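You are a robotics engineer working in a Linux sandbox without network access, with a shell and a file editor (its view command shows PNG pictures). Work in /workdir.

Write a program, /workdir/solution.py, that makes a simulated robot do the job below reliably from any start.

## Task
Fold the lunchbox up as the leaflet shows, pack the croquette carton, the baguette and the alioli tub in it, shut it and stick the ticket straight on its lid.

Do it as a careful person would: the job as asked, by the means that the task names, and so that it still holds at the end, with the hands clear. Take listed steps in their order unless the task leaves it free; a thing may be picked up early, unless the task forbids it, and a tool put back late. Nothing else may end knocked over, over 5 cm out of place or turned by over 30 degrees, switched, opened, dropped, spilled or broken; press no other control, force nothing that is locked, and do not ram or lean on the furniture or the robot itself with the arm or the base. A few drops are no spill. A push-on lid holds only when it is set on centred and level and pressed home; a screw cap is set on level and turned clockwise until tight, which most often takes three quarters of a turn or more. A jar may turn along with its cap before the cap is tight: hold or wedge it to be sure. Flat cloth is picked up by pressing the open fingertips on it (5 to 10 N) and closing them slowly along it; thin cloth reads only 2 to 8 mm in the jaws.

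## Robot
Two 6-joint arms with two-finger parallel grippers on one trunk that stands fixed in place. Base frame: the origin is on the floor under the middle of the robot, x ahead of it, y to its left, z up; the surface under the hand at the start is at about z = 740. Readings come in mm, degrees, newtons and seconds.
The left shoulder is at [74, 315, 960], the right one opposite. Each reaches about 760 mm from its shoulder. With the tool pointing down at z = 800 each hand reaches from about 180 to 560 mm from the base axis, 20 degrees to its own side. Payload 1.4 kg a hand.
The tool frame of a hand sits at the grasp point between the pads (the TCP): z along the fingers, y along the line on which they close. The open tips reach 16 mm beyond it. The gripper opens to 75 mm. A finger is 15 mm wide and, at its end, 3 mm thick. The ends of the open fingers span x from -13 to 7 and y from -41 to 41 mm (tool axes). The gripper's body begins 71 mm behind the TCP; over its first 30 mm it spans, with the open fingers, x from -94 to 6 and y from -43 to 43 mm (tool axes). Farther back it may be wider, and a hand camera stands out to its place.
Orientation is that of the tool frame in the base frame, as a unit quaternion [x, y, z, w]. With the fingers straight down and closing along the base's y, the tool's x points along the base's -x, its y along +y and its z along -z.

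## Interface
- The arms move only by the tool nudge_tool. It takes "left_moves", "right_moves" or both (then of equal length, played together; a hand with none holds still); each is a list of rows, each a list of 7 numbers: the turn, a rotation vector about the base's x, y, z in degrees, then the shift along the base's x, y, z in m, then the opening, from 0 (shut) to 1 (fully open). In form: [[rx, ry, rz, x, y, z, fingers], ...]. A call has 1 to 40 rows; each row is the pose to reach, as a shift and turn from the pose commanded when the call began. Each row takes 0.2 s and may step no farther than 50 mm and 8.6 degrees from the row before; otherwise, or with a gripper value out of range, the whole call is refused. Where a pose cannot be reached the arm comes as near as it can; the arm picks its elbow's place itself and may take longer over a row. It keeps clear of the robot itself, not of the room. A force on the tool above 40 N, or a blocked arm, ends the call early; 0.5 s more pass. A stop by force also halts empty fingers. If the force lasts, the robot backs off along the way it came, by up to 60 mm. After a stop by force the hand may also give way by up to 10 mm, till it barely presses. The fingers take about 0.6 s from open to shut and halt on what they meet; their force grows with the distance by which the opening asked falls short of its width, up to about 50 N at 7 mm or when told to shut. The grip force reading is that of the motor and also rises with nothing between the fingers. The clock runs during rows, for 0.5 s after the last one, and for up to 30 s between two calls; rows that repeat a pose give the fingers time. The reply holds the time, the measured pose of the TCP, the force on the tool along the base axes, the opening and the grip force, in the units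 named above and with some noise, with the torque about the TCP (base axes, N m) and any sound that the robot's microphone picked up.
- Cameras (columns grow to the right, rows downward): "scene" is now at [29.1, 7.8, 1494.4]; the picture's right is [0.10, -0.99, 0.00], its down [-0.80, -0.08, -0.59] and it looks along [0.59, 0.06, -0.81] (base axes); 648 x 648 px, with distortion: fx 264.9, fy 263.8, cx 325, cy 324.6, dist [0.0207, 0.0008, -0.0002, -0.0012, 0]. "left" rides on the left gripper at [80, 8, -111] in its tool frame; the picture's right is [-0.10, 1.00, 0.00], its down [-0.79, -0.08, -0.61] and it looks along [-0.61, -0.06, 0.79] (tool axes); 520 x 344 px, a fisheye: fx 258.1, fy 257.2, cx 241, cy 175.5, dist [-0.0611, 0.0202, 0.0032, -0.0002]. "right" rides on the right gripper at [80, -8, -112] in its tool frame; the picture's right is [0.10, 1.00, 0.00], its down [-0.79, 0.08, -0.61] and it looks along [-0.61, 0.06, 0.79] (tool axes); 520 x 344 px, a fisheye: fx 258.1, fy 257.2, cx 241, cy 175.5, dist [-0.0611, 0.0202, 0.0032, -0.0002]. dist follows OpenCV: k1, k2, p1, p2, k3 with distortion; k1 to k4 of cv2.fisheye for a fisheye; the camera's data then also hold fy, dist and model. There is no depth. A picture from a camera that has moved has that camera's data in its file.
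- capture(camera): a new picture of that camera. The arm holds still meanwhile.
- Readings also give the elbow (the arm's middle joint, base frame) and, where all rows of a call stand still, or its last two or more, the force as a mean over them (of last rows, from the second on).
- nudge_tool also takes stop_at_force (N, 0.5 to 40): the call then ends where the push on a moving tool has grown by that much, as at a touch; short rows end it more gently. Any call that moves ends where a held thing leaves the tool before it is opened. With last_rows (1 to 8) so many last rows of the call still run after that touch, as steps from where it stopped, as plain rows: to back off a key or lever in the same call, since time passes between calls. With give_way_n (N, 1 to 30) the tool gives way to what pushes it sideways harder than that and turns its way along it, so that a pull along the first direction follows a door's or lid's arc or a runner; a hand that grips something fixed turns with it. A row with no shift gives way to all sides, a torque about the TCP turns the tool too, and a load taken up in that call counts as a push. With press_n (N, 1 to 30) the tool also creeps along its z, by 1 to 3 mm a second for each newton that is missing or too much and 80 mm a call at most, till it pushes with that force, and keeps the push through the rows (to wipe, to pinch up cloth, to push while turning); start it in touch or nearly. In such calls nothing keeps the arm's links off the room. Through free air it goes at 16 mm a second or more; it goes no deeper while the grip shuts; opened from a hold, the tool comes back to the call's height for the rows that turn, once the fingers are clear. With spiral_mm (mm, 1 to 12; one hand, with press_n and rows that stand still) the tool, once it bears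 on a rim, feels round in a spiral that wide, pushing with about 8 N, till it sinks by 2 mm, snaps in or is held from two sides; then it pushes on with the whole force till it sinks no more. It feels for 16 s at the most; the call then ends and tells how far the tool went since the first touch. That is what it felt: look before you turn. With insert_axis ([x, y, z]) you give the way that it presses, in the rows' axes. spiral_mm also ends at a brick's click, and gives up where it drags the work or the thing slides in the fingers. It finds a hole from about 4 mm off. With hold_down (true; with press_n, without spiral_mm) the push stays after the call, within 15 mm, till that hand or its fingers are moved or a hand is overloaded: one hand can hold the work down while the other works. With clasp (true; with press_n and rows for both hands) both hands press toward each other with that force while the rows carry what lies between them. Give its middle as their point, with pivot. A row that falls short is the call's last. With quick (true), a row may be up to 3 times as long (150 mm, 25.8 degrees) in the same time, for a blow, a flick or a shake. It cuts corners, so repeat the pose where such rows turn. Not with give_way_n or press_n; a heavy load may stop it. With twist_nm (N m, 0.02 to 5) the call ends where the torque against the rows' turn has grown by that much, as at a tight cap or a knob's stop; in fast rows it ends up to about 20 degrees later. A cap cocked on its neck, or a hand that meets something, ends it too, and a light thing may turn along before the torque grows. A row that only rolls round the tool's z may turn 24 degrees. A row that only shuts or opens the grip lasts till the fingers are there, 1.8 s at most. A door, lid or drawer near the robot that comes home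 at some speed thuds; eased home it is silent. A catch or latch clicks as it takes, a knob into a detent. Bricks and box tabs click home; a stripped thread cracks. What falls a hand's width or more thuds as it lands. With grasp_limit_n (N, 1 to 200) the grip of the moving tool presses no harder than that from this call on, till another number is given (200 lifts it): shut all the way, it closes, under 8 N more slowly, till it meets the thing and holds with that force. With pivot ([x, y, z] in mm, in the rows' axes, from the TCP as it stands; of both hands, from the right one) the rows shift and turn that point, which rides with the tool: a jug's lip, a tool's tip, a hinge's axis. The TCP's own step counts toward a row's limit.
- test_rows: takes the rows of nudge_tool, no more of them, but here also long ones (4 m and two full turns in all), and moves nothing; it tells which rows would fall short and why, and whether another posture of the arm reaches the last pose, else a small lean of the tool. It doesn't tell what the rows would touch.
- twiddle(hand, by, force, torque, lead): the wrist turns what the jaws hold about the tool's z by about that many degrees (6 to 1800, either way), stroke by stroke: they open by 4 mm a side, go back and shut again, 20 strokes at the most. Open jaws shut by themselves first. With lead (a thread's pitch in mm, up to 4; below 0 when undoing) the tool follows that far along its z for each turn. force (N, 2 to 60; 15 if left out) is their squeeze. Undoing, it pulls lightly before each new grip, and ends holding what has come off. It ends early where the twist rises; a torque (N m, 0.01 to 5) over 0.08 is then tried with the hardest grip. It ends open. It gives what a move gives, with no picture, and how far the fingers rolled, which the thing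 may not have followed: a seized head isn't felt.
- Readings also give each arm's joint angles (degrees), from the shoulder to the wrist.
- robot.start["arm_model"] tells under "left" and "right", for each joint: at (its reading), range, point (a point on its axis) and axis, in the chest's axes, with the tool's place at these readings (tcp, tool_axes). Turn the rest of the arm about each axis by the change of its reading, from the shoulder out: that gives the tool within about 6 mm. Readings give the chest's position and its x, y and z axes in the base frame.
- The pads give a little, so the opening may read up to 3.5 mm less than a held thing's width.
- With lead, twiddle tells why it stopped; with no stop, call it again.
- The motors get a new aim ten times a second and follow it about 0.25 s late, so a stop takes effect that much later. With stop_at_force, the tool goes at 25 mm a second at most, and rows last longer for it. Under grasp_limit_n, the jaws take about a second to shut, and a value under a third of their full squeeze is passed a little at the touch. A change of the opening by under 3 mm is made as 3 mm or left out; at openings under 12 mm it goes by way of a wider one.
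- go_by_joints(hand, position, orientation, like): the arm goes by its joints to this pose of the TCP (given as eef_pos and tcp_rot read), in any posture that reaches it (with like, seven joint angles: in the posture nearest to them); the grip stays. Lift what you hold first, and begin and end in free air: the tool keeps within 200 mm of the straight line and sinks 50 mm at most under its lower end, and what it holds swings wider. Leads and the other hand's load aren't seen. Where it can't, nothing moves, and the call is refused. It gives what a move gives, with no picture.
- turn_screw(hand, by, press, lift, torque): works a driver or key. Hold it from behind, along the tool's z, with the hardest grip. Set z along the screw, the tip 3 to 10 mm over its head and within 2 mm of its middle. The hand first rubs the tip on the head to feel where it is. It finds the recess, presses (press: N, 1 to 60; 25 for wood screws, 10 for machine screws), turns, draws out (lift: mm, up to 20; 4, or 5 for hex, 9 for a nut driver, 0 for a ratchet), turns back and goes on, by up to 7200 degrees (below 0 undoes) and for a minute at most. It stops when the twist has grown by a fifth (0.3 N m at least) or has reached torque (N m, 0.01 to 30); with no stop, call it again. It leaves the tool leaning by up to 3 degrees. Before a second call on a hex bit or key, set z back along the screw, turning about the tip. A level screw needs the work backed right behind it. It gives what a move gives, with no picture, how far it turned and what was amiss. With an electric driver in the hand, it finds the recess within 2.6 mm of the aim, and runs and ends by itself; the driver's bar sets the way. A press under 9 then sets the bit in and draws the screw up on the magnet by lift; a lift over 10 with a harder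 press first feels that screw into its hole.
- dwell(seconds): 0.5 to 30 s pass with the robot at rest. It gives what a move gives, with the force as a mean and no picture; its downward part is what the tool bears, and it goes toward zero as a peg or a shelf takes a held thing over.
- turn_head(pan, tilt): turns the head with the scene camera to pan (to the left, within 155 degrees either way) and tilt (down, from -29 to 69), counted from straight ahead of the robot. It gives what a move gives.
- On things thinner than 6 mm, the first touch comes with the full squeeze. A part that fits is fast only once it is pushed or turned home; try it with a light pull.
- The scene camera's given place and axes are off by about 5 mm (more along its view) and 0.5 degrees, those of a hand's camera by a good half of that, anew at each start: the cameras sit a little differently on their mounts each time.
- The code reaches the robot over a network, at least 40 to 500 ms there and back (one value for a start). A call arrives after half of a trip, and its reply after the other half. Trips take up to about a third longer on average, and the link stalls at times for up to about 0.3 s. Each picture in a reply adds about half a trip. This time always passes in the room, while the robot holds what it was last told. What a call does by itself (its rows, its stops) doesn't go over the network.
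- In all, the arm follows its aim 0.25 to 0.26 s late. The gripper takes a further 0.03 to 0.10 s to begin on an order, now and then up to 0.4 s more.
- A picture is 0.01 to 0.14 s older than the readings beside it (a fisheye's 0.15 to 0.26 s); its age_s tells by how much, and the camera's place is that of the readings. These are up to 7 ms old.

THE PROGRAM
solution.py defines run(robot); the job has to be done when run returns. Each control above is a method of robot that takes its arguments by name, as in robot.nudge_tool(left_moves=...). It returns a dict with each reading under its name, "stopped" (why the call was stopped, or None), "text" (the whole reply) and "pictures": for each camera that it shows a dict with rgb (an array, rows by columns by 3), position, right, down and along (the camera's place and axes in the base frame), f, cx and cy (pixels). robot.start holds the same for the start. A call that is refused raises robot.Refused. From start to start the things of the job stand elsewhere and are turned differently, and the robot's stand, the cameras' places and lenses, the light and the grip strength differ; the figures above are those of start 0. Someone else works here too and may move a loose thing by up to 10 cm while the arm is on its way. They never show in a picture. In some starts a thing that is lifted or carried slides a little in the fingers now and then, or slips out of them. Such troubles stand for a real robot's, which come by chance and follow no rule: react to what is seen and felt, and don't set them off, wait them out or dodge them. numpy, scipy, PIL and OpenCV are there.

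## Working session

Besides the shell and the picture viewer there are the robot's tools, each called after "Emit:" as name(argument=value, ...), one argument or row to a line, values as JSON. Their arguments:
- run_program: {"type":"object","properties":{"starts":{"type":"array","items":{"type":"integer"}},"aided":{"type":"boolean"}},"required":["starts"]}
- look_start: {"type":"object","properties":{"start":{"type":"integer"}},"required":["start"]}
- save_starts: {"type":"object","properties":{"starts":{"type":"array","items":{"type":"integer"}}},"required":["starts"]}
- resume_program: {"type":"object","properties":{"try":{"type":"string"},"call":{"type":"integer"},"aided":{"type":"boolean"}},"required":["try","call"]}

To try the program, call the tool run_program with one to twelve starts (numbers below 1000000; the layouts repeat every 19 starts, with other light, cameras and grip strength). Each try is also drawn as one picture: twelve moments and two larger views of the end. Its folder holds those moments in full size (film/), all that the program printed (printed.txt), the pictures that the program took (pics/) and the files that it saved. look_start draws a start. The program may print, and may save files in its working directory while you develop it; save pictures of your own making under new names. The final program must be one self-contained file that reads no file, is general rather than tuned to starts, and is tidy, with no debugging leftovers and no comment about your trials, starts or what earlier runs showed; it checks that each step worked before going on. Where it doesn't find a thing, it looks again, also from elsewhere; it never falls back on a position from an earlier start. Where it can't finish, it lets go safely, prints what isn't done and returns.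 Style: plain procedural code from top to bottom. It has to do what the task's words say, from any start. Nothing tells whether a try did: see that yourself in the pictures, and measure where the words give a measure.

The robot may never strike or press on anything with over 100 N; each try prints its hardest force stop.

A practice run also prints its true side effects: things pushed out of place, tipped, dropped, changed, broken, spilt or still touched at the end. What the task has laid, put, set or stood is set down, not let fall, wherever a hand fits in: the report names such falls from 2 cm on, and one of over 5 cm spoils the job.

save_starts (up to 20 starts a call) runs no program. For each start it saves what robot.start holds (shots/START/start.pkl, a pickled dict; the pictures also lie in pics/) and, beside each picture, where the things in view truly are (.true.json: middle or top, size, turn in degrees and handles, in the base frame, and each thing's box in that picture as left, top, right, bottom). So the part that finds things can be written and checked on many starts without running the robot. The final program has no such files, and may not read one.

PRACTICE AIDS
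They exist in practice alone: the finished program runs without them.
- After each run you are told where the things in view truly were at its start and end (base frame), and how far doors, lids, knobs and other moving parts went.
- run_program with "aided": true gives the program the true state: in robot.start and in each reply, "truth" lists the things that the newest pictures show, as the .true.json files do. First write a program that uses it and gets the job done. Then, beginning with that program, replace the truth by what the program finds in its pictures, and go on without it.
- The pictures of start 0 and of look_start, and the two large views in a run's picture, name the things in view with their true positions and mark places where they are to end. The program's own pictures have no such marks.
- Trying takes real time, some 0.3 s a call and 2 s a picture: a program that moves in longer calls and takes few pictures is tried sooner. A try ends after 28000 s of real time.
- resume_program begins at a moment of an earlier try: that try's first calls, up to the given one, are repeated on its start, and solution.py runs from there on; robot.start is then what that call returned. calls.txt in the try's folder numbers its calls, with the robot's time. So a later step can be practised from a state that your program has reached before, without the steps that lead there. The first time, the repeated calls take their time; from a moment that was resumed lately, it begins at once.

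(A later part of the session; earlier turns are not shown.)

```bash
cd /workdir && cat src/a_motion.py
```

```text
"""Folds the lunchbox, packs it, shuts it and sticks the ticket on its lid. Units: mm, degrees, newtons."""
import re

import cv2
import numpy as np
from scipy.ndimage import map_coordinates
from scipy.spatial.transform import Rotation

HANDS = ("left", "right")
SIDE = {"left": 1, "right": -1}
OTHER = {"left": "right", "right": "left"}
TABLE = 740.0
UP = np.array([0.0, 0.0, 1.0])
DOWN = np.diag([-1.0, 1.0, -1.0])

# What is known so far: the arms, the cameras, the box with its folds, and the other things.
S = {}


class Trouble(Exception):
    """A step did not go as it should."""


def require(condition, complaint):
    if not condition:
        raise Trouble(complaint)


# ---------------------------------------------------------------- geometry

def vec(*v):
    return np.array(v, float)


def sin(a):
    return np.sin(np.radians(a))


def cos(a):
    return np.cos(np.radians(a))


def norm(v):
    return np.linalg.norm(v, axis=-1)


def unit(v):
    return v / (norm(v)[..., None] + 1e-9)


def rot(v):
    return cv2.Rodrigues(np.radians(np.asarray(v, float)))[0]


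def rotvec(R):
    return np.degrees(Rotation.from_matrix(R).as_rotvec())


def turned(yaw):
    return rot([0, 0, yaw])


def heading(v):
    return np.degrees(np.arctan2(v[1], v[0]))


def wrapped(angle, period=360):
    return (angle + period / 2) % period - period / 2


def cross(a, b):
    return a[..., [1, 2, 0]] * b[..., [2, 0, 1]] - a[..., [2, 0, 1]] * b[..., [1, 2, 0]]


# ---------------------------------------------------------------- the arms

JOINTS = [0, 1, 3, 4, 5, 6]
STIFFNESS = vec(80, 80, 80, 10, 10, 10)
FRICTION = vec(0.4, -0.11, -0.1, 0.25, 0.64, 0.64)
FRICTION_GROWTH = vec(0, 0.00343, 0.00373, 0.0091, 0.0032, 0)
SAG = vec(0, 0.13, 0.15, 0, 0, 0)
FLEX = vec(0, 0.0003, 0.0002, 0.0021, 0.002, 0.01)
TIP = vec(1, 0, 14.5)

# An arm's calibration: joint offsets, turn and shift of its camera, turn and shift of its shoulder.
USUAL_CALIBRATION = vec(0, 0.85, -0.1, 0, 0, 0, 0, 0, 0, 0, 0, -2.5, 0, -0.8, 0, 0, 0, 0)
CALIBRATION_SPREAD = vec(0.4, 0.4, 0.5, 3, 3, 3, 0.25, 0.25, 0.25, 3, 3, 2.5, 0.4, 0.4, 0.7, 12, 9, 4)


def setup(robot):
    S.update(robot=robot, last=robot.start, clicks=0, braced={}, anchor=None, held=None, packed=[], folds={}, things={},
             scene=dict(calibration=np.zeros(6)))
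    chest = UP * round(robot.start["chest position"][2])
    for hand in HANDS:
        model, picture = robot.start["arm_model"][hand], robot.start["pictures"][hand]
        S[hand] = dict(at=np.array(model["at"])[JOINTS], limits=np.array(model["range"])[JOINTS],
                       points=np.array(model["point"])[JOINTS] + chest, axes=unit(np.array(model["axis"])[JOINTS]),
                       tcp=model["tcp"] + chest, tool=Rotation.from_matrix(np.array(model["tool_axes"]).T).as_matrix(),
                       calibration=USUAL_CALIBRATION, gap=min(75.0, robot.start[hand + "_finger_gap"]), extra=np.zeros(3))
        read_joints(hand)
        forget_aim(hand)
        p, R = chain(hand, S[hand]["q"])[:2]
        S[hand]["mount"] = (R.T @ (picture["position"] - p), R.T @ camera_axes(picture))


def camera_axes(picture):
    return Rotation.from_matrix(np.c_[picture["right"], picture["down"], picture["along"]]).as_matrix()


def chain(hand, q):
    """The TCP, the tool's axes and the joints' points and axes, as the robot reckons them."""
    arm = S[hand]
    R, t, points, axes = np.eye(3), np.zeros(3), np.empty((6, 3)), np.empty((6, 3))
    for i in range(6):
        points[i], axes[i] = R @ arm["points"][i] + t, R @ arm["axes"][i]
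        R = R @ rot(arm["axes"][i] * (q[i] - arm["at"][i]))
        t = points[i] - R @ arm["points"][i]
    return R @ arm["tcp"] + t, R @ arm["tool"], points, axes


def true_chain(hand, q, calibration=None):
    """The same as they really are, with the point between the fingertips in place of the TCP."""
    c = S[hand]["calibration"] if calibration is None else calibration
    _, R, points, axes = chain(hand, q)
    flex = -FLEX * cross(axes, points[5] + R @ [30, 0, 70] - points)[:, 2]
    p, R, points, axes = chain(hand, q + c[:6] + flex)
    B = rot(c[12:15])
    t = points[0] + c[15:] - B @ points[0]
    return B @ (p + R @ TIP) + t, B @ R, points @ B.T + t, axes @ B.T


def solve(hand, p, R, q, model=true_chain):
    """The joint angles near q for a pose, and by how much they miss it."""
    limits = S[hand]["limits"]
    for _ in range(50):
        now, R_now, points, axes = model(hand, q)
        error = np.r_[p - now, 150 * cv2.Rodrigues(R @ R_now.T)[0].ravel()]
        if norm(error) < 0.02:
            break
        J = np.r_[cross(axes, now - points).T, 150 * axes.T]
        step = np.degrees(np.linalg.solve(J.T @ J + 30 * np.eye(6), J.T @ error))
        q = np.clip(q + step * min(1, 15 / np.abs(step).max()), limits[:, 0] + 2, limits[:, 1] - 2)
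    return q, norm(error)


def read_joints(hand):
    q = np.array(S["last"][hand + "_joint angles"])[JOINTS]
    S[hand]["q"] = solve(hand, np.array(S["last"][hand + "_eef_pos"]), chain(hand, q)[1], q, chain)[0]


def forget_aim(hand):
    S[hand].update(aim=S[hand]["q"], goal=S[hand]["q"], force=np.zeros(6))


def tip_pose(hand):
    return true_chain(hand, S[hand]["q"])[:2]


def goal_pose(hand):
    return true_chain(hand, S[hand]["goal"])[:2]


def gap_of(hand):
    return S["last"][hand + "_finger_gap"]


def take(reply):
    S["last"] = reply
    S["clicks"] += sum(line.count("click") for line in reply["text"].split("\n") if line.startswith("heard"))
    for hand in HANDS:
        read_joints(hand)
    return reply


def short_rows(rows):
    """Rows of joint aims, with more put between them where one would be too long."""
    out = [{hand: (S[hand]["aim"], None) for hand in rows[0]}]
    for row in rows:
        before, parts = out[-1], 1
        for hand in row:
            (p0, R0), (p1, R1) = chain(hand, before[hand][0])[:2], chain(hand, row[hand][0])[:2]
            parts = max(parts, int(norm(p1 - p0) / 46) + 1, int(norm(rotvec(R1 @ R0.T)) / 8.2) + 1)
        for k in np.arange(1, parts + 1) / parts:
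            out.append({hand: (before[hand][0] * (1 - k) + q * k, gap) for hand, (q, gap) in row.items()})
    return out[1:]


def aim_anew(hand):
    """Gives the arm a known aim again after a row has fallen short."""
    for shift in (0, 8, 20):
        p, R = chain(hand, S[hand]["q"])[:2]
        p = p + shift * vec(1, SIDE[hand] / 2, 0.5)
        try:
            take(S["robot"].go_by_joints(hand=hand, position=p.tolist(), orientation=Rotation.from_matrix(R).as_quat().tolist()))
        except S["robot"].Refused:
            continue
        forget_aim(hand)
        S[hand]["aim"] = solve(hand, p, R, S[hand]["q"], chain)[0]
        return
    forget_aim(hand)


def send(aims, **options):
    """Plays each hand's list of (joint aim, gap)."""
    rows = [{hand: a[min(i, len(a) - 1)] for hand, a in aims.items()} for i in range(max(map(len, aims.values())))]
    while rows:
        rows, moves = short_rows(rows), {}
        part = rows[:40]
        for hand in part[0]:
            p0, R0 = chain(hand, S[hand]["aim"])[:2]
            poses = [(*chain(hand, row[hand][0])[:2], row[hand][1]) for row in part]
            moves[hand + "_moves"] = [np.r_[rotvec(R @ R0.T), (p - p0) / 1000, np.clip(gap / 75, 0, 1)].tolist() for p, R, gap in poses]
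        reply = take(S["robot"].nudge_tool(**moves, **options))
        for hand in part[0]:
            S[hand]["aim"], S[hand]["gap"] = part[-1][hand]
        if not reply["stopped"]:
            rows = rows[40:]
            for hand in HANDS:
                if hand + " hand out of reach" in reply["text"]:
                    aim_anew(hand)
        elif "left the tool" in reply["text"]:
            row = int(re.search(r"stopped\D*(\d+)", reply["text"]).group(1))
            rows = [{**{hand: (S[hand]["aim"], S[hand]["gap"]) for hand in HANDS}, **r} for r in rows[min(row, len(part)) - 1:]]
            for hand in HANDS:
                S[hand]["aim"] = S[hand]["q"]
        else:
            for hand in HANDS:
                forget_aim(hand)
            raise Trouble("a hand was stopped on its way")


def way(p=None, R=None, gap=None, force=(0, 0, 0), torque=(0, 0, 0), lever=0.0, speed=150.0, rows=1):
    """A waypoint for the fingertips. The force is to act so far along the tool's y; None keeps what is."""
    return dict(p=p, R=R, gap=gap, force=vec(*force), torque=vec(*torque), lever=lever, speed=speed, rows=rows)


def trace(hand, ways):
    """The joint angles, gap and wrench for each row along the ways."""
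    q, gap, wrench = S[hand]["goal"], S[hand]["gap"], S[hand]["force"]
    p, R = goal_pose(hand)
    steps = []
    for w in ways:
        p1, R1, gap = (old if w[key] is None else w[key] for key, old in (("p", p), ("R", R), ("gap", gap)))
        wrench1 = np.r_[w["force"], cross(w["lever"] * R1[:, 1], w["force"]) + 1000 * w["torque"]]
        turn = rotvec(R1 @ R.T)
        count = int(np.ceil(max(w["rows"], norm(p1 - p) / (0.2 * w["speed"]), norm(turn) / min(6.5, 2 + 0.04 * w["speed"]))))
        for k in np.arange(1, count + 1) / count:
            q, miss = solve(hand, p + (p1 - p) * k, rot(turn * k) @ R, q)
            if miss > 15:
                raise Trouble("a place is out of reach")
            steps.append((q, gap, wrench + (wrench1 - wrench) * k))
        p, R, wrench = p1, R1, wrench1
    return steps


def push_offset(hand, q, wrench):
    """How far the soft joints have to be aimed beyond q to exert the wrench."""
    p, _, points, axes = true_chain(hand, q)
    return np.degrees((cross(axes, p - points) @ wrench[:3] + axes @ wrench[3:]) / 1000 / STIFFNESS)


def dead_band(hand, q):
    """How far each joint's aim has to lead before the joint moves; it grows with the weight that the joint bears."""
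    _, R, points, axes = chain(hand, q)
    levers = points[4] - points
    levers[4] = points[5] + 100 * R[:, 2] - points[4]
    return FRICTION + FRICTION_GROWTH * np.abs(cross(axes, levers)[:, 2])


def compensate(hand, steps):
    before, limits, aims = S[hand]["q"], S[hand]["limits"], []
    for q, gap, wrench in steps:
        push, band = push_offset(hand, q, wrench), dead_band(hand, q)
        side = np.clip((q - before) / 0.06, -1, 1)
        side = np.where((np.abs(push) > 0.5 * band) & (np.abs(q - before) <= 0.15), np.sign(push), side)
        aims.append((np.clip(q + push + side * band - SAG, limits[:, 0] + 0.5, limits[:, 1] - 0.5), gap))
        before = q
    return aims


def move(ways, squeeze=None):
    """Takes each hand along its ways; squeeze limits the grip from now on."""
    steps = {hand: trace(hand, w) for hand, w in ways.items()}
    aims, S["braced"] = S["braced"], {}
    for hand in steps:
        aims[hand] = compensate(hand, steps[hand])
        S[hand]["goal"], _, S[hand]["force"] = steps[hand][-1]
    send(aims, **({"grasp_limit_n": squeeze} if squeeze else {}))


def go(hand, *ways, squeeze=None):
    move({hand: ways}, squeeze)


def settle(hand, tolerance=1.0):
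    """Corrects the aim until the fingertips are at their goal."""
    arm = S[hand]
    for _ in range(4):
        if norm(tip_pose(hand)[0] - goal_pose(hand)[0]) <= tolerance:
            return
        error, lead, band = arm["goal"] - arm["q"], arm["aim"] - arm["q"], dead_band(hand, arm["q"])
        pulling = (np.sign(lead) == np.sign(error)) & (np.abs(lead) > 0.6 * band)
        aim = np.where(pulling, arm["aim"] + error, arm["goal"] + 0.9 * np.sign(error) * band - SAG)
        send({hand: [(np.where(np.abs(error) > 0.07, aim, arm["q"] + 0.5 * lead), arm["gap"])]})


def relax(hand):
    """Takes all push off the hand where it stands."""
    S[hand].update(goal=S[hand]["q"], force=np.zeros(6))
    send({hand: [(S[hand]["q"], S[hand]["gap"])] * 2})


def brace(hand, point, force=(0, 0, 0), torque=(0, 0, 0)):
    """Has the hand bear this load as well, from the other hand's next move on."""
    arm, force = S[hand], vec(*force)
    wrench = arm["force"] + np.r_[force, cross(point - goal_pose(hand)[0], force) + 1000 * vec(*torque)]
    S["braced"] = {hand: [(arm["goal"] + push_offset(hand, arm["goal"], wrench) - SAG, arm["gap"])]}


def follow(hand, *ways, limit=5.0, stride=12.0, braced=False):
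    """Goes along the ways in short calls, and after each adds the push that it takes to keep the fingertips on them."""
    arm = S[hand]
    extra = arm["extra"] * np.any(arm["force"])
    for w in ways:
        (p0, R0), gap0, force0 = goal_pose(hand), arm["gap"], arm["force"][:3] - extra
        turn = rotvec(w["R"] @ R0.T)
        count = int(np.ceil(max(1, (norm(w["p"] - p0) + abs(w["gap"] - gap0) / 2) / stride)))
        for k in np.arange(1, count + 1) / count:
            part = dict(w, p=p0 + (w["p"] - p0) * k, R=rot(turn * k) @ R0, gap=gap0 + (w["gap"] - gap0) * k,
                        force=force0 + (w["force"] - force0) * k + extra)
            if braced:
                brace(OTHER[hand], part["p"], -part["force"])
            go(hand, part, dict(part, rows=1))
            p, _, points, axes = true_chain(hand, arm["q"])
            levers = cross(axes, p - points)
            extra = extra + 0.7 * np.linalg.solve(levers.T @ (levers / STIFFNESS[:, None]) / 1000, part["p"] - p)
            arm["extra"] = extra = unit(extra) * min(limit, norm(extra))


def bearing(hand, p):
    return heading(S[hand]["points"][0] - p) % 360


def attitude(camera, swing=0.0, tilt=0.0):
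    """The tool with its camera toward that azimuth, swung toward the camera and tilted toward a finger."""
    return turned(camera - 180) @ rot([tilt, 0, 0]) @ rot([0, -swing, 0]) @ DOWN


def wrist_turn(hand, p, R):
    return wrapped(heading(cross(UP, R[:, 1])) - bearing(hand, p))


def posture(hand, p, R):
    """The joint angles for a pose that is well within reach, or None."""
    q, miss = solve(hand, p, R, vec(bearing(hand, p) - 180, 30, 90, 20, 90, -wrist_turn(hand, p, R)))
    return q if miss < 1 and q[2] > 28 and abs(q[3]) < 80 and abs(q[5]) < 111 else None


def hover(hand, p, R=None, gap=None, speed=250):
    """A way to p in free air, with the tool leant toward the shoulder as far as it takes to get there."""
    R = goal_pose(hand)[1] if R is None else R
    axis = unit(cross(UP, S[hand]["points"][0] - p))
    lean = next((a for a in range(0, 61, 4) if posture(hand, p, rot(a * axis) @ R) is not None), 0)
    return way(p, rot(lean * axis) @ R, gap, speed=speed)


def travel(hand, p, R, gap=None, speed=220):
    """Ways through free air that turn the wrist the way round that its range allows."""
    p0, R0 = goal_pose(hand)
    turn0, turn1 = wrist_turn(hand, p0, R0), wrist_turn(hand, p, R)
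    lean0, lean1 = attitude(bearing(hand, p0) + turn0).T @ R0, attitude(bearing(hand, p) + turn1).T @ R
    ways = []
    for k in (0.25, 0.5, 0.75, 1):
        between = p0 + (p - p0) * k
        upright = attitude(bearing(hand, between) + turn0 + (turn1 - turn0) * k)
        ways.append(hover(hand, between, upright @ rot(k * rotvec(lean1 @ lean0.T)) @ lean0, gap, speed))
    return ways


def above(p, height):
    return vec(p[0], p[1], TABLE + height)


def lift(hand, height=130):
    p = goal_pose(hand)[0]
    go(hand, way(p + 15 * UP, speed=50), hover(hand, above(p, height)))


def park(*hands):
    """Takes the hands up and aside, out of the scene camera's view of the table."""
    ways = {}
    for hand in hands:
        p, home = goal_pose(hand)[0], vec(250, SIDE[hand] * 430, 980)
        if norm(p - home) > 5:
            ways[hand] = [hover(hand, above(p, max(p[2] - TABLE, 160))), way(home, attitude(180, 5), speed=250), way(gap=75, rows=2)]
    if ways:
        move(ways, 200)
```

```bash
cd /workdir && cat src/b_model.py src/c_sight.py
```

```text
# ---------------------------------------------------------------- the lunchbox
# Its frame: u toward the lid, v to the left, z up from the table. A fold is 0 when flat and 90 when done.

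def mirrored(half):
    return [(u, -v) for u, v in half[::-1]]


def make_panels():
    """Each panel's parent, a point on its crease, the crease's direction and its outline in the flat blank."""
    panels = {}
    for name, parent, u, half in (
            ("base", "table", 61.5, [(-61.5, 103.2), (61.5, 103.2)]),
            ("front", "base", -61.5, [(-113.5, 0.01), (-116.5, 7.5), (-124, 11), (-124, 99.8), (-61.5, 99.8)]),
            ("back", "base", 61.5, [(61.5, 99.8), (124.5, 99.8)]),
            ("lid", "back", 124.5, [(124.5, 91.7), (244.5, 91.7)]),
            ("tuck", "lid", 244.5, [(244.5, 87.2), (281, 87), (291, 83.5), (298.3, 76), (301, 66)])):
        panels[name] = (parent, vec(u, 0, 1.5), vec(0, -np.sign(u), 0), half + mirrored(half))
    ear = [(65, 99.8), (65, 152.8), (69, 156.8), (106.6, 156.8), (120.4, 134), (122.5, 99.8)]
    for hand, side in SIDE.items():
        for name, parent, v, outline in (
                ("front ear", "front", 99.8, [(-u, v) for u, v in ear[::-1]]),
                ("back ear", "back", 99.8, ear),
                ("outer", "base", 103.2, [(-62.5, 103.2), (-62.5, 166.3), (62.5, 166.3), (62.5, 103.2)]),
                ("top", hand + " outer", 166.3, [(-59, 166.3), (-59, 173.1), (59, 173.1), (59, 166.3)]),
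                ("inner", hand + " top", 173.1, [(-58.3, 173.1), (-55.8, 234.3), (55.8, 234.3), (58.3, 173.1)]),
                ("wing", "lid", 91.7, [(127, 91.7), (130.6, 105.3), (140.3, 119.6), (156.4, 133), (178.6, 145.7), (219.7, 145.7), (238, 91.7)])):
            panels[hand + " " + name] = (parent, vec(0, side * v, 1.5), vec(side, 0, 0), outline if side > 0 else mirrored(outline))
    return panels


def rim(outline, step):
    """Points along an outline, and the outward direction at each."""
    corners = np.c_[outline, np.zeros(len(outline))]
    sense = np.sign(cross(corners, np.roll(corners, -1, 0))[:, 2].sum())
    points, outward = [], []
    for a, b in zip(corners, np.roll(corners, -1, 0)):
        count = int(round(norm(b - a) / step))
        points += [a + (b - a) * (k + 0.5) / count for k in range(count)]
        outward += [sense * cross(unit(b - a), UP)] * count
    return np.array(points), np.array(outward)


def make_chart():
    """The number of the panel at each half millimetre of the flat blank."""
    chart = np.full((1280, 1280), 255, np.uint8)
    for number, panel in enumerate(PANELS.values()):
        cv2.fillPoly(chart, [np.int32((np.array(panel[3]) + 320) * 32)], number, shift=4)
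    return chart


PANELS = make_panels()
RIMS = [rim(panel[3], 6) for panel in PANELS.values()]
CHART = make_chart()


def panel_frames(box, folds):
    """For each panel the turn and shift that take it from the flat blank to where it is."""
    frames = {"table": (turned(box[2]), vec(box[0], box[1], TABLE))}
    for name, (parent, crease, axis, _) in PANELS.items():
        (R0, t0), R = frames[parent], rot(axis * folds.get(name, 0.0))
        frames[name] = (R0 @ R, t0 + R0 @ (crease - R @ crease))
    return list(frames.values())[1:]


def box_rims(frames):
    return np.concatenate([(points + 1.5 * UP) @ R.T + t for (points, _), (R, t) in zip(RIMS, frames)])


def first_hit(frames, eye, directions):
    """How far each ray from the eye goes before it meets a panel, and that panel's number."""
    depth, panel = np.full(len(directions), np.inf), np.full(len(directions), -1)
    for number, (R, t) in enumerate(frames):
        origin, d = (eye - t) @ R, directions @ R
        reach = (1.5 - origin[2]) / (d[:, 2] + 1e-12)
        cell = np.clip((origin[:2] + reach[:, None] * d[:, :2] + 320) * 2 + 0.5, 0, 1279).astype(int)
        hit = (CHART[cell[:, 1], cell[:, 0]] == number) & (reach > 0) & (reach < depth)
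        depth[hit], panel[hit] = reach[hit], number
    return depth, panel


def along(*direction):
    return turned(S["box"][2]) @ vec(*direction)


def at(u, v, z):
    return above(S["box"], 0) + along(u, v, z)


def in_box(p):
    return (p - at(0, 0, 0)) @ turned(S["box"][2])


def held(camera, swing=0.0, tilt=0.0):
    return attitude(S["box"][2] + camera, swing, tilt)


def fold(name):
    return S["folds"].get(name, 0.0)


# ---------------------------------------------------------------- the other things
# Each is kept as its middle's x and y and the heading of its length.

SIZES = {"baguette": vec(129, 41, 31), "croquette carton": vec(110, 52, 32), "alioli tub": vec(56, 56, 43),
         "ticket": vec(80, 60, 75), "feeder": vec(118, 120, 75)}


def distance_to(name, points):
    place, size = S["things"][name], SIZES[name]
    local = (points - above(place, size[2] / 2)) @ turned(place[2])
    return norm(np.maximum(np.abs(local) - size / 2, 0)).min()


# ---------------------------------------------------------------- seeing

def project(view, points, pose=None):
    p, R = pose or view["pose"]
    x, y, z = ((points - p) @ R).T
    k = view["dist"]
    if view["model"] == "fisheye":
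        r = np.hypot(x, y) + 1e-9
        angle = np.arctan2(r, z)
        scale = angle * np.polyval([*k[::-1], 1], angle ** 2) / r
        x, y = x * scale, y * scale
    else:
        x, y = x / np.maximum(z, 1), y / np.maximum(z, 1)
        r2 = x * x + y * y
        scale = np.polyval([k[4], k[1], k[0], 1], np.minimum(r2, 4)) + 2 * k[2] * y + 2 * k[3] * x
        x, y = x * scale + k[3] * r2, y * scale + k[2] * r2
    return np.c_[view["f"] * x + view["cx"], view["fy"] * y + view["cy"]]


def camera_pose(view, calibration=None):
    camera = view["camera"]
    c = S[camera]["calibration"] if calibration is None else calibration
    if camera == "scene":
        return view["position"] + view["axes"] @ c[3:], view["axes"] @ rot(c[:3])
    (p, R), (shift, turn) = true_chain(camera, view["q"], c)[:2], S[camera]["mount"]
    return p + R @ (shift - TIP + c[9:12]), R @ rot(c[6:9]) @ turn


def block(low, high, count=4):
    return np.stack(np.meshgrid(*np.linspace(low, high, count).T), -1).reshape(-1, 3)


def hand_shapes(gap):
    """Clouds of points in the tool's frame for the two fingers, their rail, the wrist, the camera's stalk and the camera."""
    half, rail = gap / 2, max(45, gap / 2 + 18)
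    finger = np.concatenate([block((max(z - 19, -80), half, z), (7, half + min(8 - 0.3 * z, 24), z), 2) for z in np.linspace(-70, 16, 7)])
    return [finger, finger * [1, -1, 1], block((-96, -rail, -100), (7, rail, -69)), block((-76, -32, -240), (-12, 32, -85)),
            block((-10, -10, -132), (75, 10, -108)), block((70, -26, -136), (106, 26, -100))]


def robot_parts(camera):
    """Clouds of points whose hulls cover the robot."""
    parts = []
    for hand in HANDS:
        p, R, joints, _ = true_chain(hand, S[hand]["q"])
        parts += [(shape - TIP) @ R.T + p for shape in hand_shapes(gap_of(hand))[:3 if hand == camera else 6]]
        if hand != camera:
            parts += [np.concatenate([block(q - 42, q + 42, 2) for q in np.linspace(joints[i], joints[i + 1], 5)]) for i in (1, 2, 3)]
    return parts + [block((-100, y, 850), (160, y + 100, 868)) for y in range(-500, 500, 100)]


def snap(camera):
    """A picture, with its camera's pose, how light and how card-coloured it is, and what the robot hides."""
    view = dict(S["robot"].capture(camera=camera)["pictures"][camera], camera=camera, q=S[camera].get("q"))
    view["axes"] = camera_axes(view)
    view["pose"] = eye, axes = camera_pose(view)
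    red, green, blue = np.log(cv2.GaussianBlur(view["rgb"].astype(np.float32), (0, 0), 0.7) + 3).transpose(2, 0, 1)
    hidden = cv2.morphologyEx(np.uint8(view["rgb"].max(2) < 20), cv2.MORPH_OPEN, np.ones((5, 5)))
    for part in robot_parts(camera):
        part = part[unit(part - eye) @ axes[:, 2] > 0.2]
        if len(part) > 2:
            cv2.fillConvexPoly(hidden, cv2.convexHull(np.int32(project(view, part).round())), 1)
    view.update(light=green, tone=green - blue - 0.45 * (red - green), hidden=cv2.dilate(hidden, np.ones((9, 9) if camera in HANDS else (3, 3))))
    return view


def sample(image, pixels, outside=0.0):
    return map_coordinates(image, [pixels[..., 1], pixels[..., 0]], order=int(image.dtype != np.uint8), cval=outside)


def plan_view(view, key, low, high, height, step):
    """The picture laid on a level plane, its rows along x and its columns along y, and where it is clear."""
    x, y = np.meshgrid(np.arange(low[0], high[0], step), np.arange(low[1], high[1], step), indexing="ij")
    pixels = project(view, np.c_[x.ravel(), y.ravel(), np.full(x.size, TABLE + height)]).reshape(*x.shape, 2)
    return sample(view[key], pixels), 1 - sample(view["hidden"], pixels, 1).astype(np.float32)


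def find_steps(view, key, pixels, normals, reach, least, either=False):
    """For each pixel, how far along its normal the picture falls off, and whether it does so clearly."""
    offsets = np.arange(-reach - 3, reach + 3.1, 0.5)
    line = pixels[:, None] + offsets[:, None] * normals[:, None]
    beside = (normals[:, ::-1] * [1, -1])[:, None]
    profile = sum(sample(view[key], line + k * beside) for k in (-1, 0, 1)) / 3
    clear = sample(view["hidden"], line, 1) == 0
    fall = (profile[:, :-6] - profile[:, 6:]) * (clear[:, :-6] & clear[:, 6:])
    fall, offsets = np.abs(fall) if either else fall, offsets[3:-3]
    best = np.argmax((np.minimum(fall, 2 * least + 0.2 * fall) * np.exp(-0.35 * (offsets / reach) ** 2))[:, 3:-3], 1) + 3
    near = np.take_along_axis(fall, best[:, None] + np.arange(-3, 4), 1)
    weights = np.maximum(near - 0.6 * near[:, 3:4], 0) + 1e-9
    shown = clear[:, clear.shape[1] // 2]
    return offsets[best] + 0.5 * weights @ np.arange(-3, 4) / weights.sum(1), (near[:, 3] > least) & shown, shown


def picture_normals(view, points, tangents, outward, pose=None):
    pixels = project(view, points, pose)
    normals = unit(project(view, points + tangents, pose) - pixels)[:, ::-1] * [1, -1]
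    return pixels, normals * np.sign(((project(view, points + outward, pose) - pixels) * normals).sum(1))[:, None]


def match_box(view, pose, frames, reach):
    """Pairs the rims that stand out against the background with the steps in colour near them."""
    points = box_rims(frames)
    outward = np.concatenate([o @ R.T for (_, o), (R, _) in zip(RIMS, frames)])
    faces = np.concatenate([np.tile(R[:, 2], (len(o), 1)) for (_, o), (R, _) in zip(RIMS, frames)])
    tangents = cross(faces, outward)
    away = unit(cross(unit(points - pose[0]), tangents))
    away *= np.sign((away * outward).sum(1))[:, None]
    thickness = 1.5 * faces * np.clip(5 * (faces * away).sum(1), -1, 1)[:, None]
    free = (points - pose[0]) @ pose[1][:, 2] > 30
    for beyond in (2.5, 7):
        free &= first_hit(frames, pose[0], points + beyond * away - pose[0])[1] < 0
    index = np.flatnonzero(free)
    pixels, normals = picture_normals(view, (points + thickness)[index], tangents[index], away[index], pose)
    offsets, found, shown = find_steps(view, "tone", pixels, normals, reach, 0.045)
    return dict(index=index[found], thickness=thickness[index[found]], normals=normals[found],
                pixels=(pixels + (offsets[:, None] + 0.25) * normals)[found], shown=shown.sum())


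def box_errors(view, pose, points, match):
    return ((project(view, points[match["index"]] + match["thickness"], pose) - match["pixels"]) * match["normals"]).sum(1)


def improve(errors, x, spread, scale):
    """Two robust least-squares steps for unknowns x that are thought to lie within spread of zero."""
    for _ in range(2):
        e = errors(x)
        J = np.array([(errors(x + d) - e) / 0.01 for d in 0.01 * np.eye(len(x))])
        weighted = J * 0.15 / (scale ** 2 + e ** 2)
        x = x - np.linalg.solve(weighted @ J.T + np.diag(spread ** -2.0), weighted @ e + x / spread ** 2)
    return x


def search_box(view, yaws):
    """The place on the whole table where the box, folded as it is thought to be, fits the card's colour best."""
    low, step = vec(-150, -650), 5
    tone, clear = plan_view(view, "tone", low, (1100, 650), 0, step)
    tone = np.minimum(tone, 0.36) * clear
    cells = np.stack(np.meshgrid(np.arange(-220, 380, step), np.arange(-300, 300, step), 0, indexing="ij"), -1)[:, :, 0]
    rays = (cells + above(S["box"], 0) - view["pose"][0]).reshape(-1, 3)
    best = (0, S["box"])
    for yaw in yaws:
        frames = panel_frames(vec(*S["box"][:2], yaw), S["folds"])
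        inside = np.float32(first_hit(frames, view["pose"][0], rays)[1] >= 0).reshape(cells.shape[:2])
        score = 0
        for sign, band in ((1, inside - cv2.erode(inside, np.ones((15, 15)))), (-1, cv2.dilate(inside, np.ones((9, 9))) - inside)):
            count = cv2.matchTemplate(clear, band, cv2.TM_CCORR)
            score = score + sign * cv2.matchTemplate(tone, band, cv2.TM_CCORR) / (count + 1) - (count < 0.5 * band.sum())
        if score.max() > best[0]:
            best = (score.max(), vec(*(low - cells[0, 0, :2] + step * np.array(np.unravel_index(score.argmax(), score.shape))), yaw))
    return best[1]


def calibrate_scene():
    """Finds the flat blank, and by its outline how the scene camera sits."""
    park(*HANDS)
    S["box"] = vec(350, 0, 0)
    view = snap("scene")
    box, x = search_box(view, range(-48, 49, 3)), np.zeros(9)

    def errors(x):
        return box_errors(view, camera_pose(view, x[3:]), box_rims(panel_frames(box + x[:3], {})), match)

    for reach in (6, 4, 2, 2):
        match = match_box(view, camera_pose(view, x[3:]), panel_frames(box + x[:3], {}), reach)
        x = improve(errors, x, vec(50, 50, 10, 0.4, 0.4, 0.4, 3, 3, 8), max(0.5, reach / 6))
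    S["box"], S["scene"]["calibration"] = box + x[:3], x[3:]
    require((np.abs(errors(x)) < 1).sum() > max(100, 0.6 * match["shown"]), "the flat lunchbox was not found")
    S["found"] = True


# Places from which a hand looks at the blank: ahead, to its own side, height, turn, swing and tilt.
TOUR = [(-30, 200, 200, 20, 20, 0), (-30, 120, 190, 0, 5, 0), (-40, 0, 110, 0, 0, 0), (10, -30, 130, 0, 30, 12), (0, 60, 120, -40, 15, 0),
        (70, 90, 110, 0, 0, -20), (-20, 100, 130, 0, 40, 0), (-40, 70, 100, 90, 0, 0), (-20, 10, 130, 90, 0, 55), (-40, 50, 130, 90, 25, -25),
        (20, 110, 150, 90, 42, 0), (130, 260, 170, 80, 10, 45), (60, 340, 170, 70, 30, 0), (-60, 280, 160, 50, 10, 0)]


def fit_arm(hand, views):
    frames, x = panel_frames(S["box"], {}), np.zeros(18)
    points = box_rims(frames)

    def errors(x):
        return np.concatenate([box_errors(v, camera_pose(v, USUAL_CALIBRATION + x), points, m) for v, m in zip(views, matches)])

    for reach in (40, 30, 20, 12, 6, 3, 3):
        matches = [match_box(v, camera_pose(v, USUAL_CALIBRATION + x), frames, reach) for v in views]
        x = improve(errors, x, CALIBRATION_SPREAD, max(0.7, reach / 6))
    probe("arm", x.round(1), (np.abs(errors(x)) < 1).sum(), sum(m["shown"] for m in matches))
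    require((np.abs(errors(x)) < 1).sum() > 0.5 * sum(m["shown"] for m in matches), "its pictures do not fit the flat lunchbox")
    S[hand].update(calibration=USUAL_CALIBRATION + x, calibrated=True)


def calibrate_arm(hand):
    """Has the hand look at the flat blank from many places, to learn where its fingertips and camera really are."""
    s, box, views = SIDE[hand], S["box"], []
    centre = vec(np.clip(box[0], 355, 400), np.clip(box[1], -50, 50), TABLE)
    for ahead, aside, height, turn, swing, tilt in TOUR:
        go(hand, way(centre + vec(ahead, s * aside, height), attitude(180 - s * turn, swing, s * tilt), speed=250), way(rows=3))
        views.append(snap(hand))
    calibrate_scene()
    require(norm(S["box"] - box) < 2.5, "the lunchbox was moved meanwhile")
    fit_arm(hand, views)
```

```bash
cd /workdir && cat src/d_tray.py src/h_run.py
```

```text
# ---------------------------------------------------------------- folding the tray
# A crease springs back by almost half, so ears are folded right over, and walls are held until the sides lock them.

WALL_SPRING = 0.006


def land(hand, p, R, gap, height=110):
    go(hand, hover(hand, p + height * UP, R, gap), way(p + 12 * UP, R, speed=120))
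    settle(hand)
    go(hand, way(p, speed=15))


def anchor(hand, u, v, swing, tilt, press):
    """Holds the lunchbox down with the fingertips."""
    R, place = held(180, swing, tilt), (u, v, 3.7 + 4 * sin(swing))
    go(hand, hover(hand, at(*place) + 100 * UP, R, 10), squeeze=200)
    look()
    go(hand, way(at(*place) + 12 * UP, R, speed=120), way(at(*place), speed=20), way(force=-press * UP, rows=3))
    probe("anchored", hand)


def hold_base(hand):
    if S["anchor"] != hand:
        if S["anchor"]:
            stand_by(OTHER[hand])
        anchor(hand, 20, SIDE[hand] * 55, 10, -SIDE[hand] * 8, 14)
        S["anchor"] = hand


def stand_by(hand, swing=10):
    if S["anchor"] == hand:
        S["anchor"] = None
    if goal_pose(hand)[0][2] < TABLE + 100:
        lift(hand)
    go(hand, hover(hand, at(-30, SIDE[hand] * 180, 165), held(180, swing)))


def grip_card(hand):
    go(hand, way(gap=0, rows=5), squeeze=200)
    probe("gripped", hand)
    require(0.9 < gap_of(hand) < 7, "the " + hand + " hand missed the card")


def slide_box(x):
    """Slides the lunchbox under a fingertip of each hand until it lies square, so far ahead."""
    goal = vec(x, 0, 0) + S["station"]
    for _ in range(4):
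        if np.all(np.abs(S["box"] - goal) < (7, 14, 3)):
            return
        u = np.clip(350 - S["box"][0], -5, 150 if fold("back") < 10 else 25)
        swing = 25 * (fold("back") > 50)

        def over(hand, height, force=(0, 0, 0), **options):
            return dict(hover(hand, at(u, SIDE[hand] * 76, height), held(180, swing, -SIDE[hand] * 6), 0), force=vec(*force), **options)

        move({hand: [over(hand, 120)] for hand in HANDS}, 200)
        look()
        move({hand: [over(hand, 14, speed=120), over(hand, 3, speed=15), over(hand, 3, -6 * UP, rows=3)] for hand in HANDS})
        start, pulls = S["box"], {}
        ways = {hand: [] for hand in HANDS}
        for k in (0.25, 0.5, 0.75, 1):
            S["box"] = start + (goal - start) * k
            for hand in HANDS:
                pulls[hand] = 1.8 * unit(over(hand, 3)["p"] - goal_pose(hand)[0])
                ways[hand].append(over(hand, 3, pulls[hand] - 6 * UP, speed=50))
        for _ in range(3):
            move({hand: w + w[-1:] for hand, w in ways.items()})
            probe("slid", *HANDS)
            for hand in HANDS:
                pulls[hand] = pulls[hand] + np.clip(0.15 * (goal_pose(hand)[0] - tip_pose(hand)[0]), -2, 2) * (1, 1, 0)
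                ways[hand] = [over(hand, 3, pulls[hand] - 6 * UP)]
        move({hand: [over(hand, 3, -5 * UP, rows=2), over(hand, 18, speed=50), over(hand, 130)] for hand in HANDS})
        look()
    require(np.all(np.abs(S["box"] - goal) < (12, 25, 5)), "the lunchbox would not slide into place")


def find_edge(hand, w):
    """Lands beside a flat flap and slides the fingertip along the table against its edge."""
    inward = along(0, -SIDE[hand], 0)
    land(hand, w["p"] - 10 * inward, w["R"], 75)
    push = 6 * inward - 1.5 * UP
    go(hand, way(force=-3 * UP, rows=2), way(w["p"], force=push, speed=20), way(force=push, rows=2))
    probe("edge", hand)


def fingertip(hand, u, out, height, push=0.0, press=0.0, gap=75, lean=6, swing=0, finger=1, **options):
    """A way for the outer (1) or inner (-1) fingertip, so far out on the hand's own side of the box."""
    s = SIDE[hand]
    R, lever = held(180, swing, -s * lean), finger * s * gap / 2
    return way(at(u, s * out, height) - lever * R[:, 1], R, gap, along(0, -s * push, -press), lever=lever, **options)


def fold_back_ear(hand):
    def on_ear(angle, radius, **options):
        S["folds"][hand + " back ear"] = angle
        off = 3.0 * (angle > 80)
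        return fingertip(hand, 88, 99.8 + radius * cos(angle) + off * sin(angle), radius * sin(angle) - 2 * off * min(0, cos(angle)), speed=35, **options)

    slide_box(325)
    go(hand, hover(hand, at(0, SIDE[hand] * 190, 150), held(180), 75))
    anchor(OTHER[hand], 85, -SIDE[hand] * 63, 0, SIDE[hand] * 8, 18)
    find_edge(hand, on_ear(0, 54.7))
    go(hand, *[on_ear(angle, 56.7, push=push) for angle, push in ((8, 6), (20, 5.4), (35, 4.8), (50, 3.5), (63, 2), (75, 1))])
    probe("up", hand)
    go(hand, on_ear(100, 42, push=0.5, gap=60, lean=12), on_ear(125, 40, push=0.5, press=0.5, gap=40, lean=20),
       on_ear(150, 40, push=0.5, press=2, gap=30, lean=26), on_ear(175, 40, press=7, gap=25, lean=28))
    probe("flat", hand)
    go(hand, on_ear(140, 40, gap=30, lean=24), way(on_ear(103, 90, gap=40, lean=15)["p"], speed=100))
    S["folds"][hand + " back ear"] = 92
    lift(OTHER[hand])
    look()


def on_back_ear(hand, angle, press=0.0, moment=0.0, **options):
    """A way for the hand that holds its back ear, with the back wall at that angle."""
    S["folds"]["back"] = angle
    p = at(61.5 + 33 * cos(angle) - 30 * sin(angle), SIDE[hand] * 99.3, 1.5 + 33 * sin(angle) + 30 * cos(angle))
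    return way(p, held(180, angle - S[hand]["lag"]), None, -press * UP, along(0, -moment, 0), **options)


def grip_back_ear(hand, lag):
    S[hand]["lag"] = lag
    w = on_back_ear(hand, fold("back"), speed=60)
    go(hand, hover(hand, w["p"] - 90 * w["R"][:, 2], w["R"], 45), way(w["p"] - 40 * w["R"][:, 2], w["R"]))
    settle(hand)
    go(hand, w)
    grip_card(hand)


def spring(angle):
    """The moment with which a wall's crease resists while it is first folded that far."""
    return WALL_SPRING * (angle - max(0.36 * angle, 0.55 * (angle - 8)))


def raise_back_wall(hand, top, press=3.0):
    angles = np.linspace(fold("back"), top, 2 + int(abs(top - fold("back")) / 8))[1:]
    go(hand, *[on_back_ear(hand, angle, press, spring(angle), speed=70) for angle in angles])
    probe("raised", hand)


def leave_back_ear(hand):
    go(hand, way(gap=30, rows=3), way(goal_pose(hand)[0] + along(-20, 0, 45)), hover(hand, at(-35, SIDE[hand] * 150, 170), held(180, 25)))


def crease_back_wall():
    slide_box(325)
    stand_by("left", 25)
    grip_back_ear("right", 4)
    raise_back_wall("right", 58)
    grip_back_ear("left", 36)
    S["box"] = vec(390, 0, 0) + S["station"]
    move({hand: [on_back_ear(hand, 58, 2, 0.1, speed=70)] for hand in HANDS})
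    probe("carried", "left")
    leave_back_ear("right")
    raise_back_wall("left", 90)
    go("left", *[on_back_ear("left", angle, 2, WALL_SPRING * (angle - 40), speed=70) for angle in range(82, 37, -11)])
    leave_back_ear("left")
    look()


def pinch_front_wall(top, swing, height):
    """One left fingertip stands by the crease, the other presses on the wall's edge, and the hand tips over the first."""
    rest = fold("front")
    inset, flat = 7 + 63 * (1 - cos(rest)), rest < 5
    foot = at(inset - 61.5, 84, 3)

    def standing(tilt, width, gap=None, **options):
        turn = swing * max(0, tilt - 10) / (top - 10)
        R = held(90, turn, -tilt)
        return way(foot - width / 2 * R[:, 1] + 4 * sin(turn) * UP, R, gap, -20 * UP, lever=width / 2, **options)

    start = -1.5 if flat else 0.5
    w = standing(start, 75, rows=4)
    land("left", w["p"], w["R"], 75, height)
    go("left", w)
    go("left", standing(start, 70, 0, rows=6), squeeze=12 if flat else 8)
    probe("pinched", "left")
    require(gap_of("left") > 50, "the fingers missed the front wall's edge")
    width, (p, R) = gap_of("left") + 2, tip_pose("left")
    foot[:2] += 0.7 * (p + width / 2 * R[:, 1] - foot)[:2]
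    tilts = [tilt for tilt in (-0.5, 0.5, 1.5, 3, 5, 7.5, *np.arange(11, top, 4.5), top) if flat or tilt >= 5]
    for low, high, squeeze in ((-5, 13, 12 if flat else 8), (13, 25, 8), (25, 90, 6)):
        ways = [standing(tilt, width - inset * (1 - cos(tilt + rest + 8) / cos(rest + 8))) for tilt in tilts if low < tilt <= high]
        if ways:
            go("left", *ways, squeeze=squeeze)
    probe("tipped", "left")


def end_pinch():
    relax("left")
    go("left", way(tip_pose("left")[0] + 3 * UP, gap=75, rows=3), squeeze=200)
    return tip_pose("left")[0]


def on_front_wall(angle, lean, press=0.0, moment=0.0, push=0.0, **options):
    S["folds"]["front"] = angle
    p = at(-61.5 - 42 * cos(angle), -46, 1.5 + 42 * sin(angle))
    return way(p, held(270, 30, lean), None, along(push, 0, -press), along(0, moment, 0), **options)


def crease_front_wall():
    if not 385 < S["box"][0] - S["station"][0] < 415:
        slide_box(398)
    stand_by("right")
    for count in range(4):
        if fold("front") > 15:
            break
        pinch_front_wall(*((24, 0) if fold("front") < 5 else (38, 10)), 45 if count else 110)
        go("left", way(end_pinch() + along(-3, 0, 27), held(90, 5, 15), speed=80))
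        S["folds"]["front"] = 8 if fold("front") < 5 else 22
        look()
    pinch_front_wall(38, 24, 45 if count else 110)
    require(gap_of("left") > 30, "the front wall slipped out of the fingers")
    w = on_front_wall(63, -26, speed=60)
    go("right", way(w["p"] + 90 * UP, w["R"], 75), way(w["p"] + 35 * UP))
    settle("right")
    go("right", w)
    grip_card("right")
    p = end_pinch()
    go("left", way(p + along(-3, 20, 27), held(90, 30, 33), speed=80), way(p + along(0, 80, 87), held(100, 25, 15)))
    stand_by("left")
    S["box"] = vec(368, 0, 0) + S["station"]
    go("right", on_front_wall(75, -15, 2, 0.2, -1, speed=50))
    probe("carried", "right")
    hold_base("left")
    ways = []
    for angle in (90, 105, 120, 132, 139):
        press = spring(angle) / 0.09 + max(0, angle - 100) / 5
        ways.append(on_front_wall(angle, angle - 90, press, spring(angle) + 0.042 * press * cos(angle), speed=60))
    go("right", *ways)
    probe("stroke", "right")
    go("right", *[on_front_wall(angle, angle - 90, 1, WALL_SPRING * (angle - 79), speed=60) for angle in (120, 100, 79)])
    go("right", way(gap=30, rows=3), way(goal_pose("right")[0] + along(-12, -10, 70), speed=100))
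    look()


def fold_front_ear(hand):
    s = SIDE[hand]
    R = held(180 - 80 * s, 10)

    def on_ear(angle, radius, gap, behind=20):
        S["folds"][hand + " front ear"] = max(0, angle)
        p = at(-61.5 + radius * sin(angle) - 8 * cos(angle) - gap / 2, s * (99.8 + radius * cos(angle) + behind), 45)
        return way(p, R, gap, 1.5 * along(cos(angle), -s * sin(angle), 0), speed=45)

    hold_base(OTHER[hand])
    p = on_ear(-25, 30, 0)["p"]
    go(hand, hover(hand, p + 70 * UP, R, 0), way(p + 25 * UP, R))
    settle(hand)
    go(hand, way(p, speed=60), on_ear(10, 30, 0), on_ear(35, 30, 22), on_ear(60, 30, 40),
       on_ear(90, 30, 48, 17), on_ear(120, 30, 48, 12), on_ear(140, 38, 44, 6))
    probe("swept", hand)
    p = at(-60, s * 72, 45)
    go(hand, way(p + along(6, 0, 0), gap=26, rows=2), way(p, gap=0, rows=5), squeeze=25)
    probe("clamped", hand)
    S["folds"][hand + " front ear"] = 88
    go(hand, way(p + along(8, 0, 0), gap=38, rows=3), way(p + along(10, s * 10, 35), speed=80),
       way(p + along(10, s * 60, 70), held(180 - 50 * s, 10)), squeeze=200)
    look()


def on_side(hand, outer, curl, length, push=0.0, press=0.0, u=0, speed=45, **options):
    """A way for a fingertip so far along the inner wall, which is curled by so much against the outer wall."""
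    S["folds"].update({hand + " outer": outer, hand + " top": curl / 2, hand + " inner": curl / 2})
    lengths, angles = vec(63.1, 6.8, length, 1.5), outer + vec(0, curl / 2, curl, curl - 90)
    return fingertip(hand, u, 103.2 + lengths @ cos(angles), 1.5 + lengths @ sin(angles), push, press, speed=speed, **options)


def crease_side(hand):
    def on_wall(*place, **options):
        return on_side(hand, *place, u=-20, swing=8, **options)

    hold_base(OTHER[hand])
    find_edge(hand, on_wall(0, 0, 59.2))
    go(hand, *[on_wall(outer, curl, 61.2, push) for outer, curl, push in ((3, 3, 6), (9, 9, 5.4), (18, 18, 4.5), (28, 28, 3.5), (38, 36, 2.5), (50, 40, 2))])
    probe("up", hand)
    go(hand, on_wall(64, 42, 45, 2), on_wall(76, 42, 42, 2))
    probe("up", hand)
    go(hand, on_wall(55, 25, 50, speed=100), on_wall(38, 14, 61, speed=100), way(on_wall(38, 14, 61)["p"] + along(0, SIDE[hand] * 10, 50)))
    look()


def hold_walls():
    """Leaves the left hand clamped on both left ears, which keeps the front and back walls upright."""
    def on_front_ear(angle, press=0.0, **options):
        S["folds"]["front"] = angle
        p = at(-61.5, 99.3, 1.5) + along(*rot([0, angle - 90, 0]) @ vec(73.5, 0, 9.5))
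        return way(p, held(180, 125 - angle), None, along(0.3 * press, 0, -press), **options)

    stand_by("right", 30)
    stand_by("left", 30)
    look()
    grip_back_ear("right", 36)
    raise_back_wall("right", 89, 6)
    rest = fold("front")
    w = on_front_ear(rest, speed=60)
    go("left", hover("left", w["p"] + along(-25, 0, 85), w["R"], 30), way(w["p"] + along(-15, 0, 45), w["R"]))
    settle("left")
    go("left", w, way(gap=0, rows=6), squeeze=5)
    probe("light", "left")
    for angle, press in ((0.7 * rest + 27, 2), (0.35 * rest + 58.5, 3), (90, 4)):
        go("left", on_front_ear(angle, press, speed=20))
        probe("drag", "left")
    go("left", on_front_ear(90, 4, rows=3), squeeze=200)
    probe("tight", "left")
    require(0.9 < gap_of("left") < 7, "the left hand missed the ears")
    S["box"] = vec(398 + S["station"][0], 0, 0)
    move({"left": [on_front_ear(90, 1, speed=40), on_front_ear(90, 4, rows=3)], "right": [on_back_ear("right", 89, 1, speed=40)]})
    probe("carried", *HANDS)
    leave_back_ear("right")
    look()


def astride_side(hand, outer, curl, length, push, press, gap, lean=0, **options):
    return on_side(hand, outer, curl, length, push, press, 14, gap=gap, lean=lean, swing=42, finger=-1, **options)


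def roll_side(hand):
    """Stands the outer wall up and rolls the inner wall over the ears."""
    outer, curl = fold(hand + " outer"), fold(hand + " top") + fold(hand + " inner")
    w = astride_side(hand, outer, curl, 26, 0, 0, 0, 18)
    p = w["p"] + along(0, SIDE[hand] * 42, 0)
    go(hand, hover(hand, p + 70 * UP, w["R"], 0), way(p, w["R"], speed=100))
    settle(hand)
    for outer, least, *rest in ((55, 20, 28, 1, 0, 0, 18), (72, 28, 30, 1.5, 0, 0, 14), (88, 40, 32, 2, 1, 20, 8), (90, 65, 33, 1, 2, 45, 3),
                                (90, 90, 34, 0, 3, 60), (90, 115, 35, 0, 4, 54), (90, 140, 36, 0, 4, 38), (90, 150, 44, 0, 3, 36), (90, 158, 52, 0, 3, 32)):
        follow(hand, astride_side(hand, outer, max(curl, least), *rest))
        probe("roll %d" % least, hand)


def latch_side(hand):
    """Squeezes the rolled side flat and presses it down until its tabs click home."""
    w = dict(astride_side(hand, 90, 180, 50, 0, 1, 10, rows=5), gap=0)
    for _ in range(4):
        go(hand, w, way(force=-UP, rows=4), squeeze=200)
        probe("squeezed", hand)
        if gap_of(hand) < 11:
            break
        go(hand, way(gap=gap_of(hand) + 4, force=-3 * UP, rows=4))
    require(5 < gap_of(hand) < 14, "the " + hand + " side would not close")
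    go(hand, way(gap=0, force=-6 * UP, rows=4), squeeze=8)
    for press in (15, 21):
        go(hand, way(force=-press * UP, torque=along(0, -0.04 * press, 0), rows=4))
        probe("pressed", hand)
    relax(hand)
    go(hand, way(gap=30, rows=3), way(w["p"] + along(-25, 0, 75)), squeeze=200)
    look()
    p = at(-12, SIDE[hand] * 99.8, 68)
    go(hand, way(p + 20 * UP, held(180, 22), 0), way(p + 5 * UP))
    settle(hand)
    go(hand, way(p, speed=15), way(force=-12 * UP, rows=2), way(force=-28 * UP, rows=4))
    probe("tip press", hand)
    go(hand, way(rows=3), way(p + along(-15, 0, 40), held(180, 25)))
    look()


def let_go(hand, gap, *shifts):
    relax(hand)
    p = tip_pose(hand)[0]
    go(hand, way(gap=gap, rows=3), *[way(p + along(*shift), speed=100) for shift in shifts], squeeze=200)


def hold_right_side():
    p = at(-5, -99.8, 30)
    go("right", hover("right", p + along(-10, 0, 70), held(180, 30), 38), way(p, speed=60), way(gap=0, rows=4), way(force=-6 * UP, rows=2), squeeze=30)


def close_right_side():
    hold_walls()
    roll_side("right")
    latch_side("right")


def close_left_side():
    hold_right_side()
    if goal_pose("left")[0][2] < TABLE + 60:
        let_go("left", 30, (-15, 0, 40), (-25, 0, 100))
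    stand_by("left", 30)
    look()
    roll_side("left")
    latch_side("left")
    let_go("right", 38, (-10, 0, 80))
    move({hand: [hover(hand, at(-60, SIDE[hand] * 200, 200), held(180, 20))] for hand in HANDS})
    look()


# ---------------------------------------------------------------- the job

def latched(hand):
    return fold(hand + " outer") > 80 and fold(hand + " top") + fold(hand + " inner") > 165


# What is to be done, the step that does it with its argument, and how to tell that it is done.
STEPS = [("find the lunchbox", calibrate_scene, (), lambda: "found" in S),
         *[("calibrate the " + hand + " arm", calibrate_arm, (hand,), lambda hand: "calibrated" in S[hand]) for hand in HANDS],
         ("make room", clear_table, (), lambda: "station" in S and not in_the_way()),
         *[("fold the " + hand + " back ear", fold_back_ear, (hand,), lambda hand: fold(hand + " back ear") > 78) for hand in HANDS],
         ("crease the back wall", crease_back_wall, (), lambda: fold("back") > 26),
         ("crease the front wall", crease_front_wall, (), lambda: fold("front") > 66),
         *[("fold the " + hand + " front ear", fold_front_ear, (hand,), lambda hand: fold(hand + " front ear") > 75) for hand in HANDS[::-1]],
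         *[("crease the " + hand + " side", crease_side, (hand,), lambda hand: fold(hand + " outer") > 22) for hand in HANDS],
         ("close the right side", close_right_side, (), lambda: latched("right")),
         ("close the left side", close_left_side, (), lambda: latched("left")),
         *[("pack the " + name, pack, (name,), lambda name: name in S["packed"]) for name in FOODS],
         ("fold the lid's flaps", crease_lid_flaps, (), lambda: min(fold("left wing"), fold("right wing"), fold("tuck")) > 62),
         ("crease the lid", crease_lid, (), lambda: lid_lean() > 33),
         ("shut the lid", shut_lid, (), lambda: lid_lean() > 84),
         ("stick the ticket on", stick_ticket, (), lambda: "stuck" in S)]


def withdraw():
    """Sets down what is held, lets go and takes both hands clear."""
    S.update(braced={}, anchor=None)
    for hand in HANDS:
        relax(hand)
    if S["held"] and holds(S["held"][0]):
        lift("left", 110)
        put_on_table()
    S["held"] = None
    for hand in sorted(HANDS, key=lambda hand: -tip_pose(hand)[0][2]):
        go(hand, way(tip_pose(hand)[0] + 2 * UP, gap=min(75, gap_of(hand) + 25), rows=3), squeeze=200)
        lift(hand, max(130, tip_pose(hand)[0][2] - TABLE + 30))
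    park(*HANDS)


def perform(task, step, arguments, done):
    """Tries a step up to four times, each time after a new look at everything, and tells whether it is done."""
    for attempt in range(4):
        try:
            if attempt:
                withdraw()
                survey()
            if not done(*arguments):
                step(*arguments)
            if done(*arguments):
                return True
            print(task + ": it did not take")
        except (Trouble, S["robot"].Refused) as trouble:
            print(task + ":", trouble)
    return False


def run(robot):
    setup(robot)
    for number, step in enumerate(STEPS):
        if not perform(*step):
            print("Not done:", ", ".join(task for task, *_ in STEPS[number:]))
            break
    try:
        withdraw()
    except (Trouble, robot.Refused) as trouble:
        print("The hands could not be taken clear:", trouble)
```

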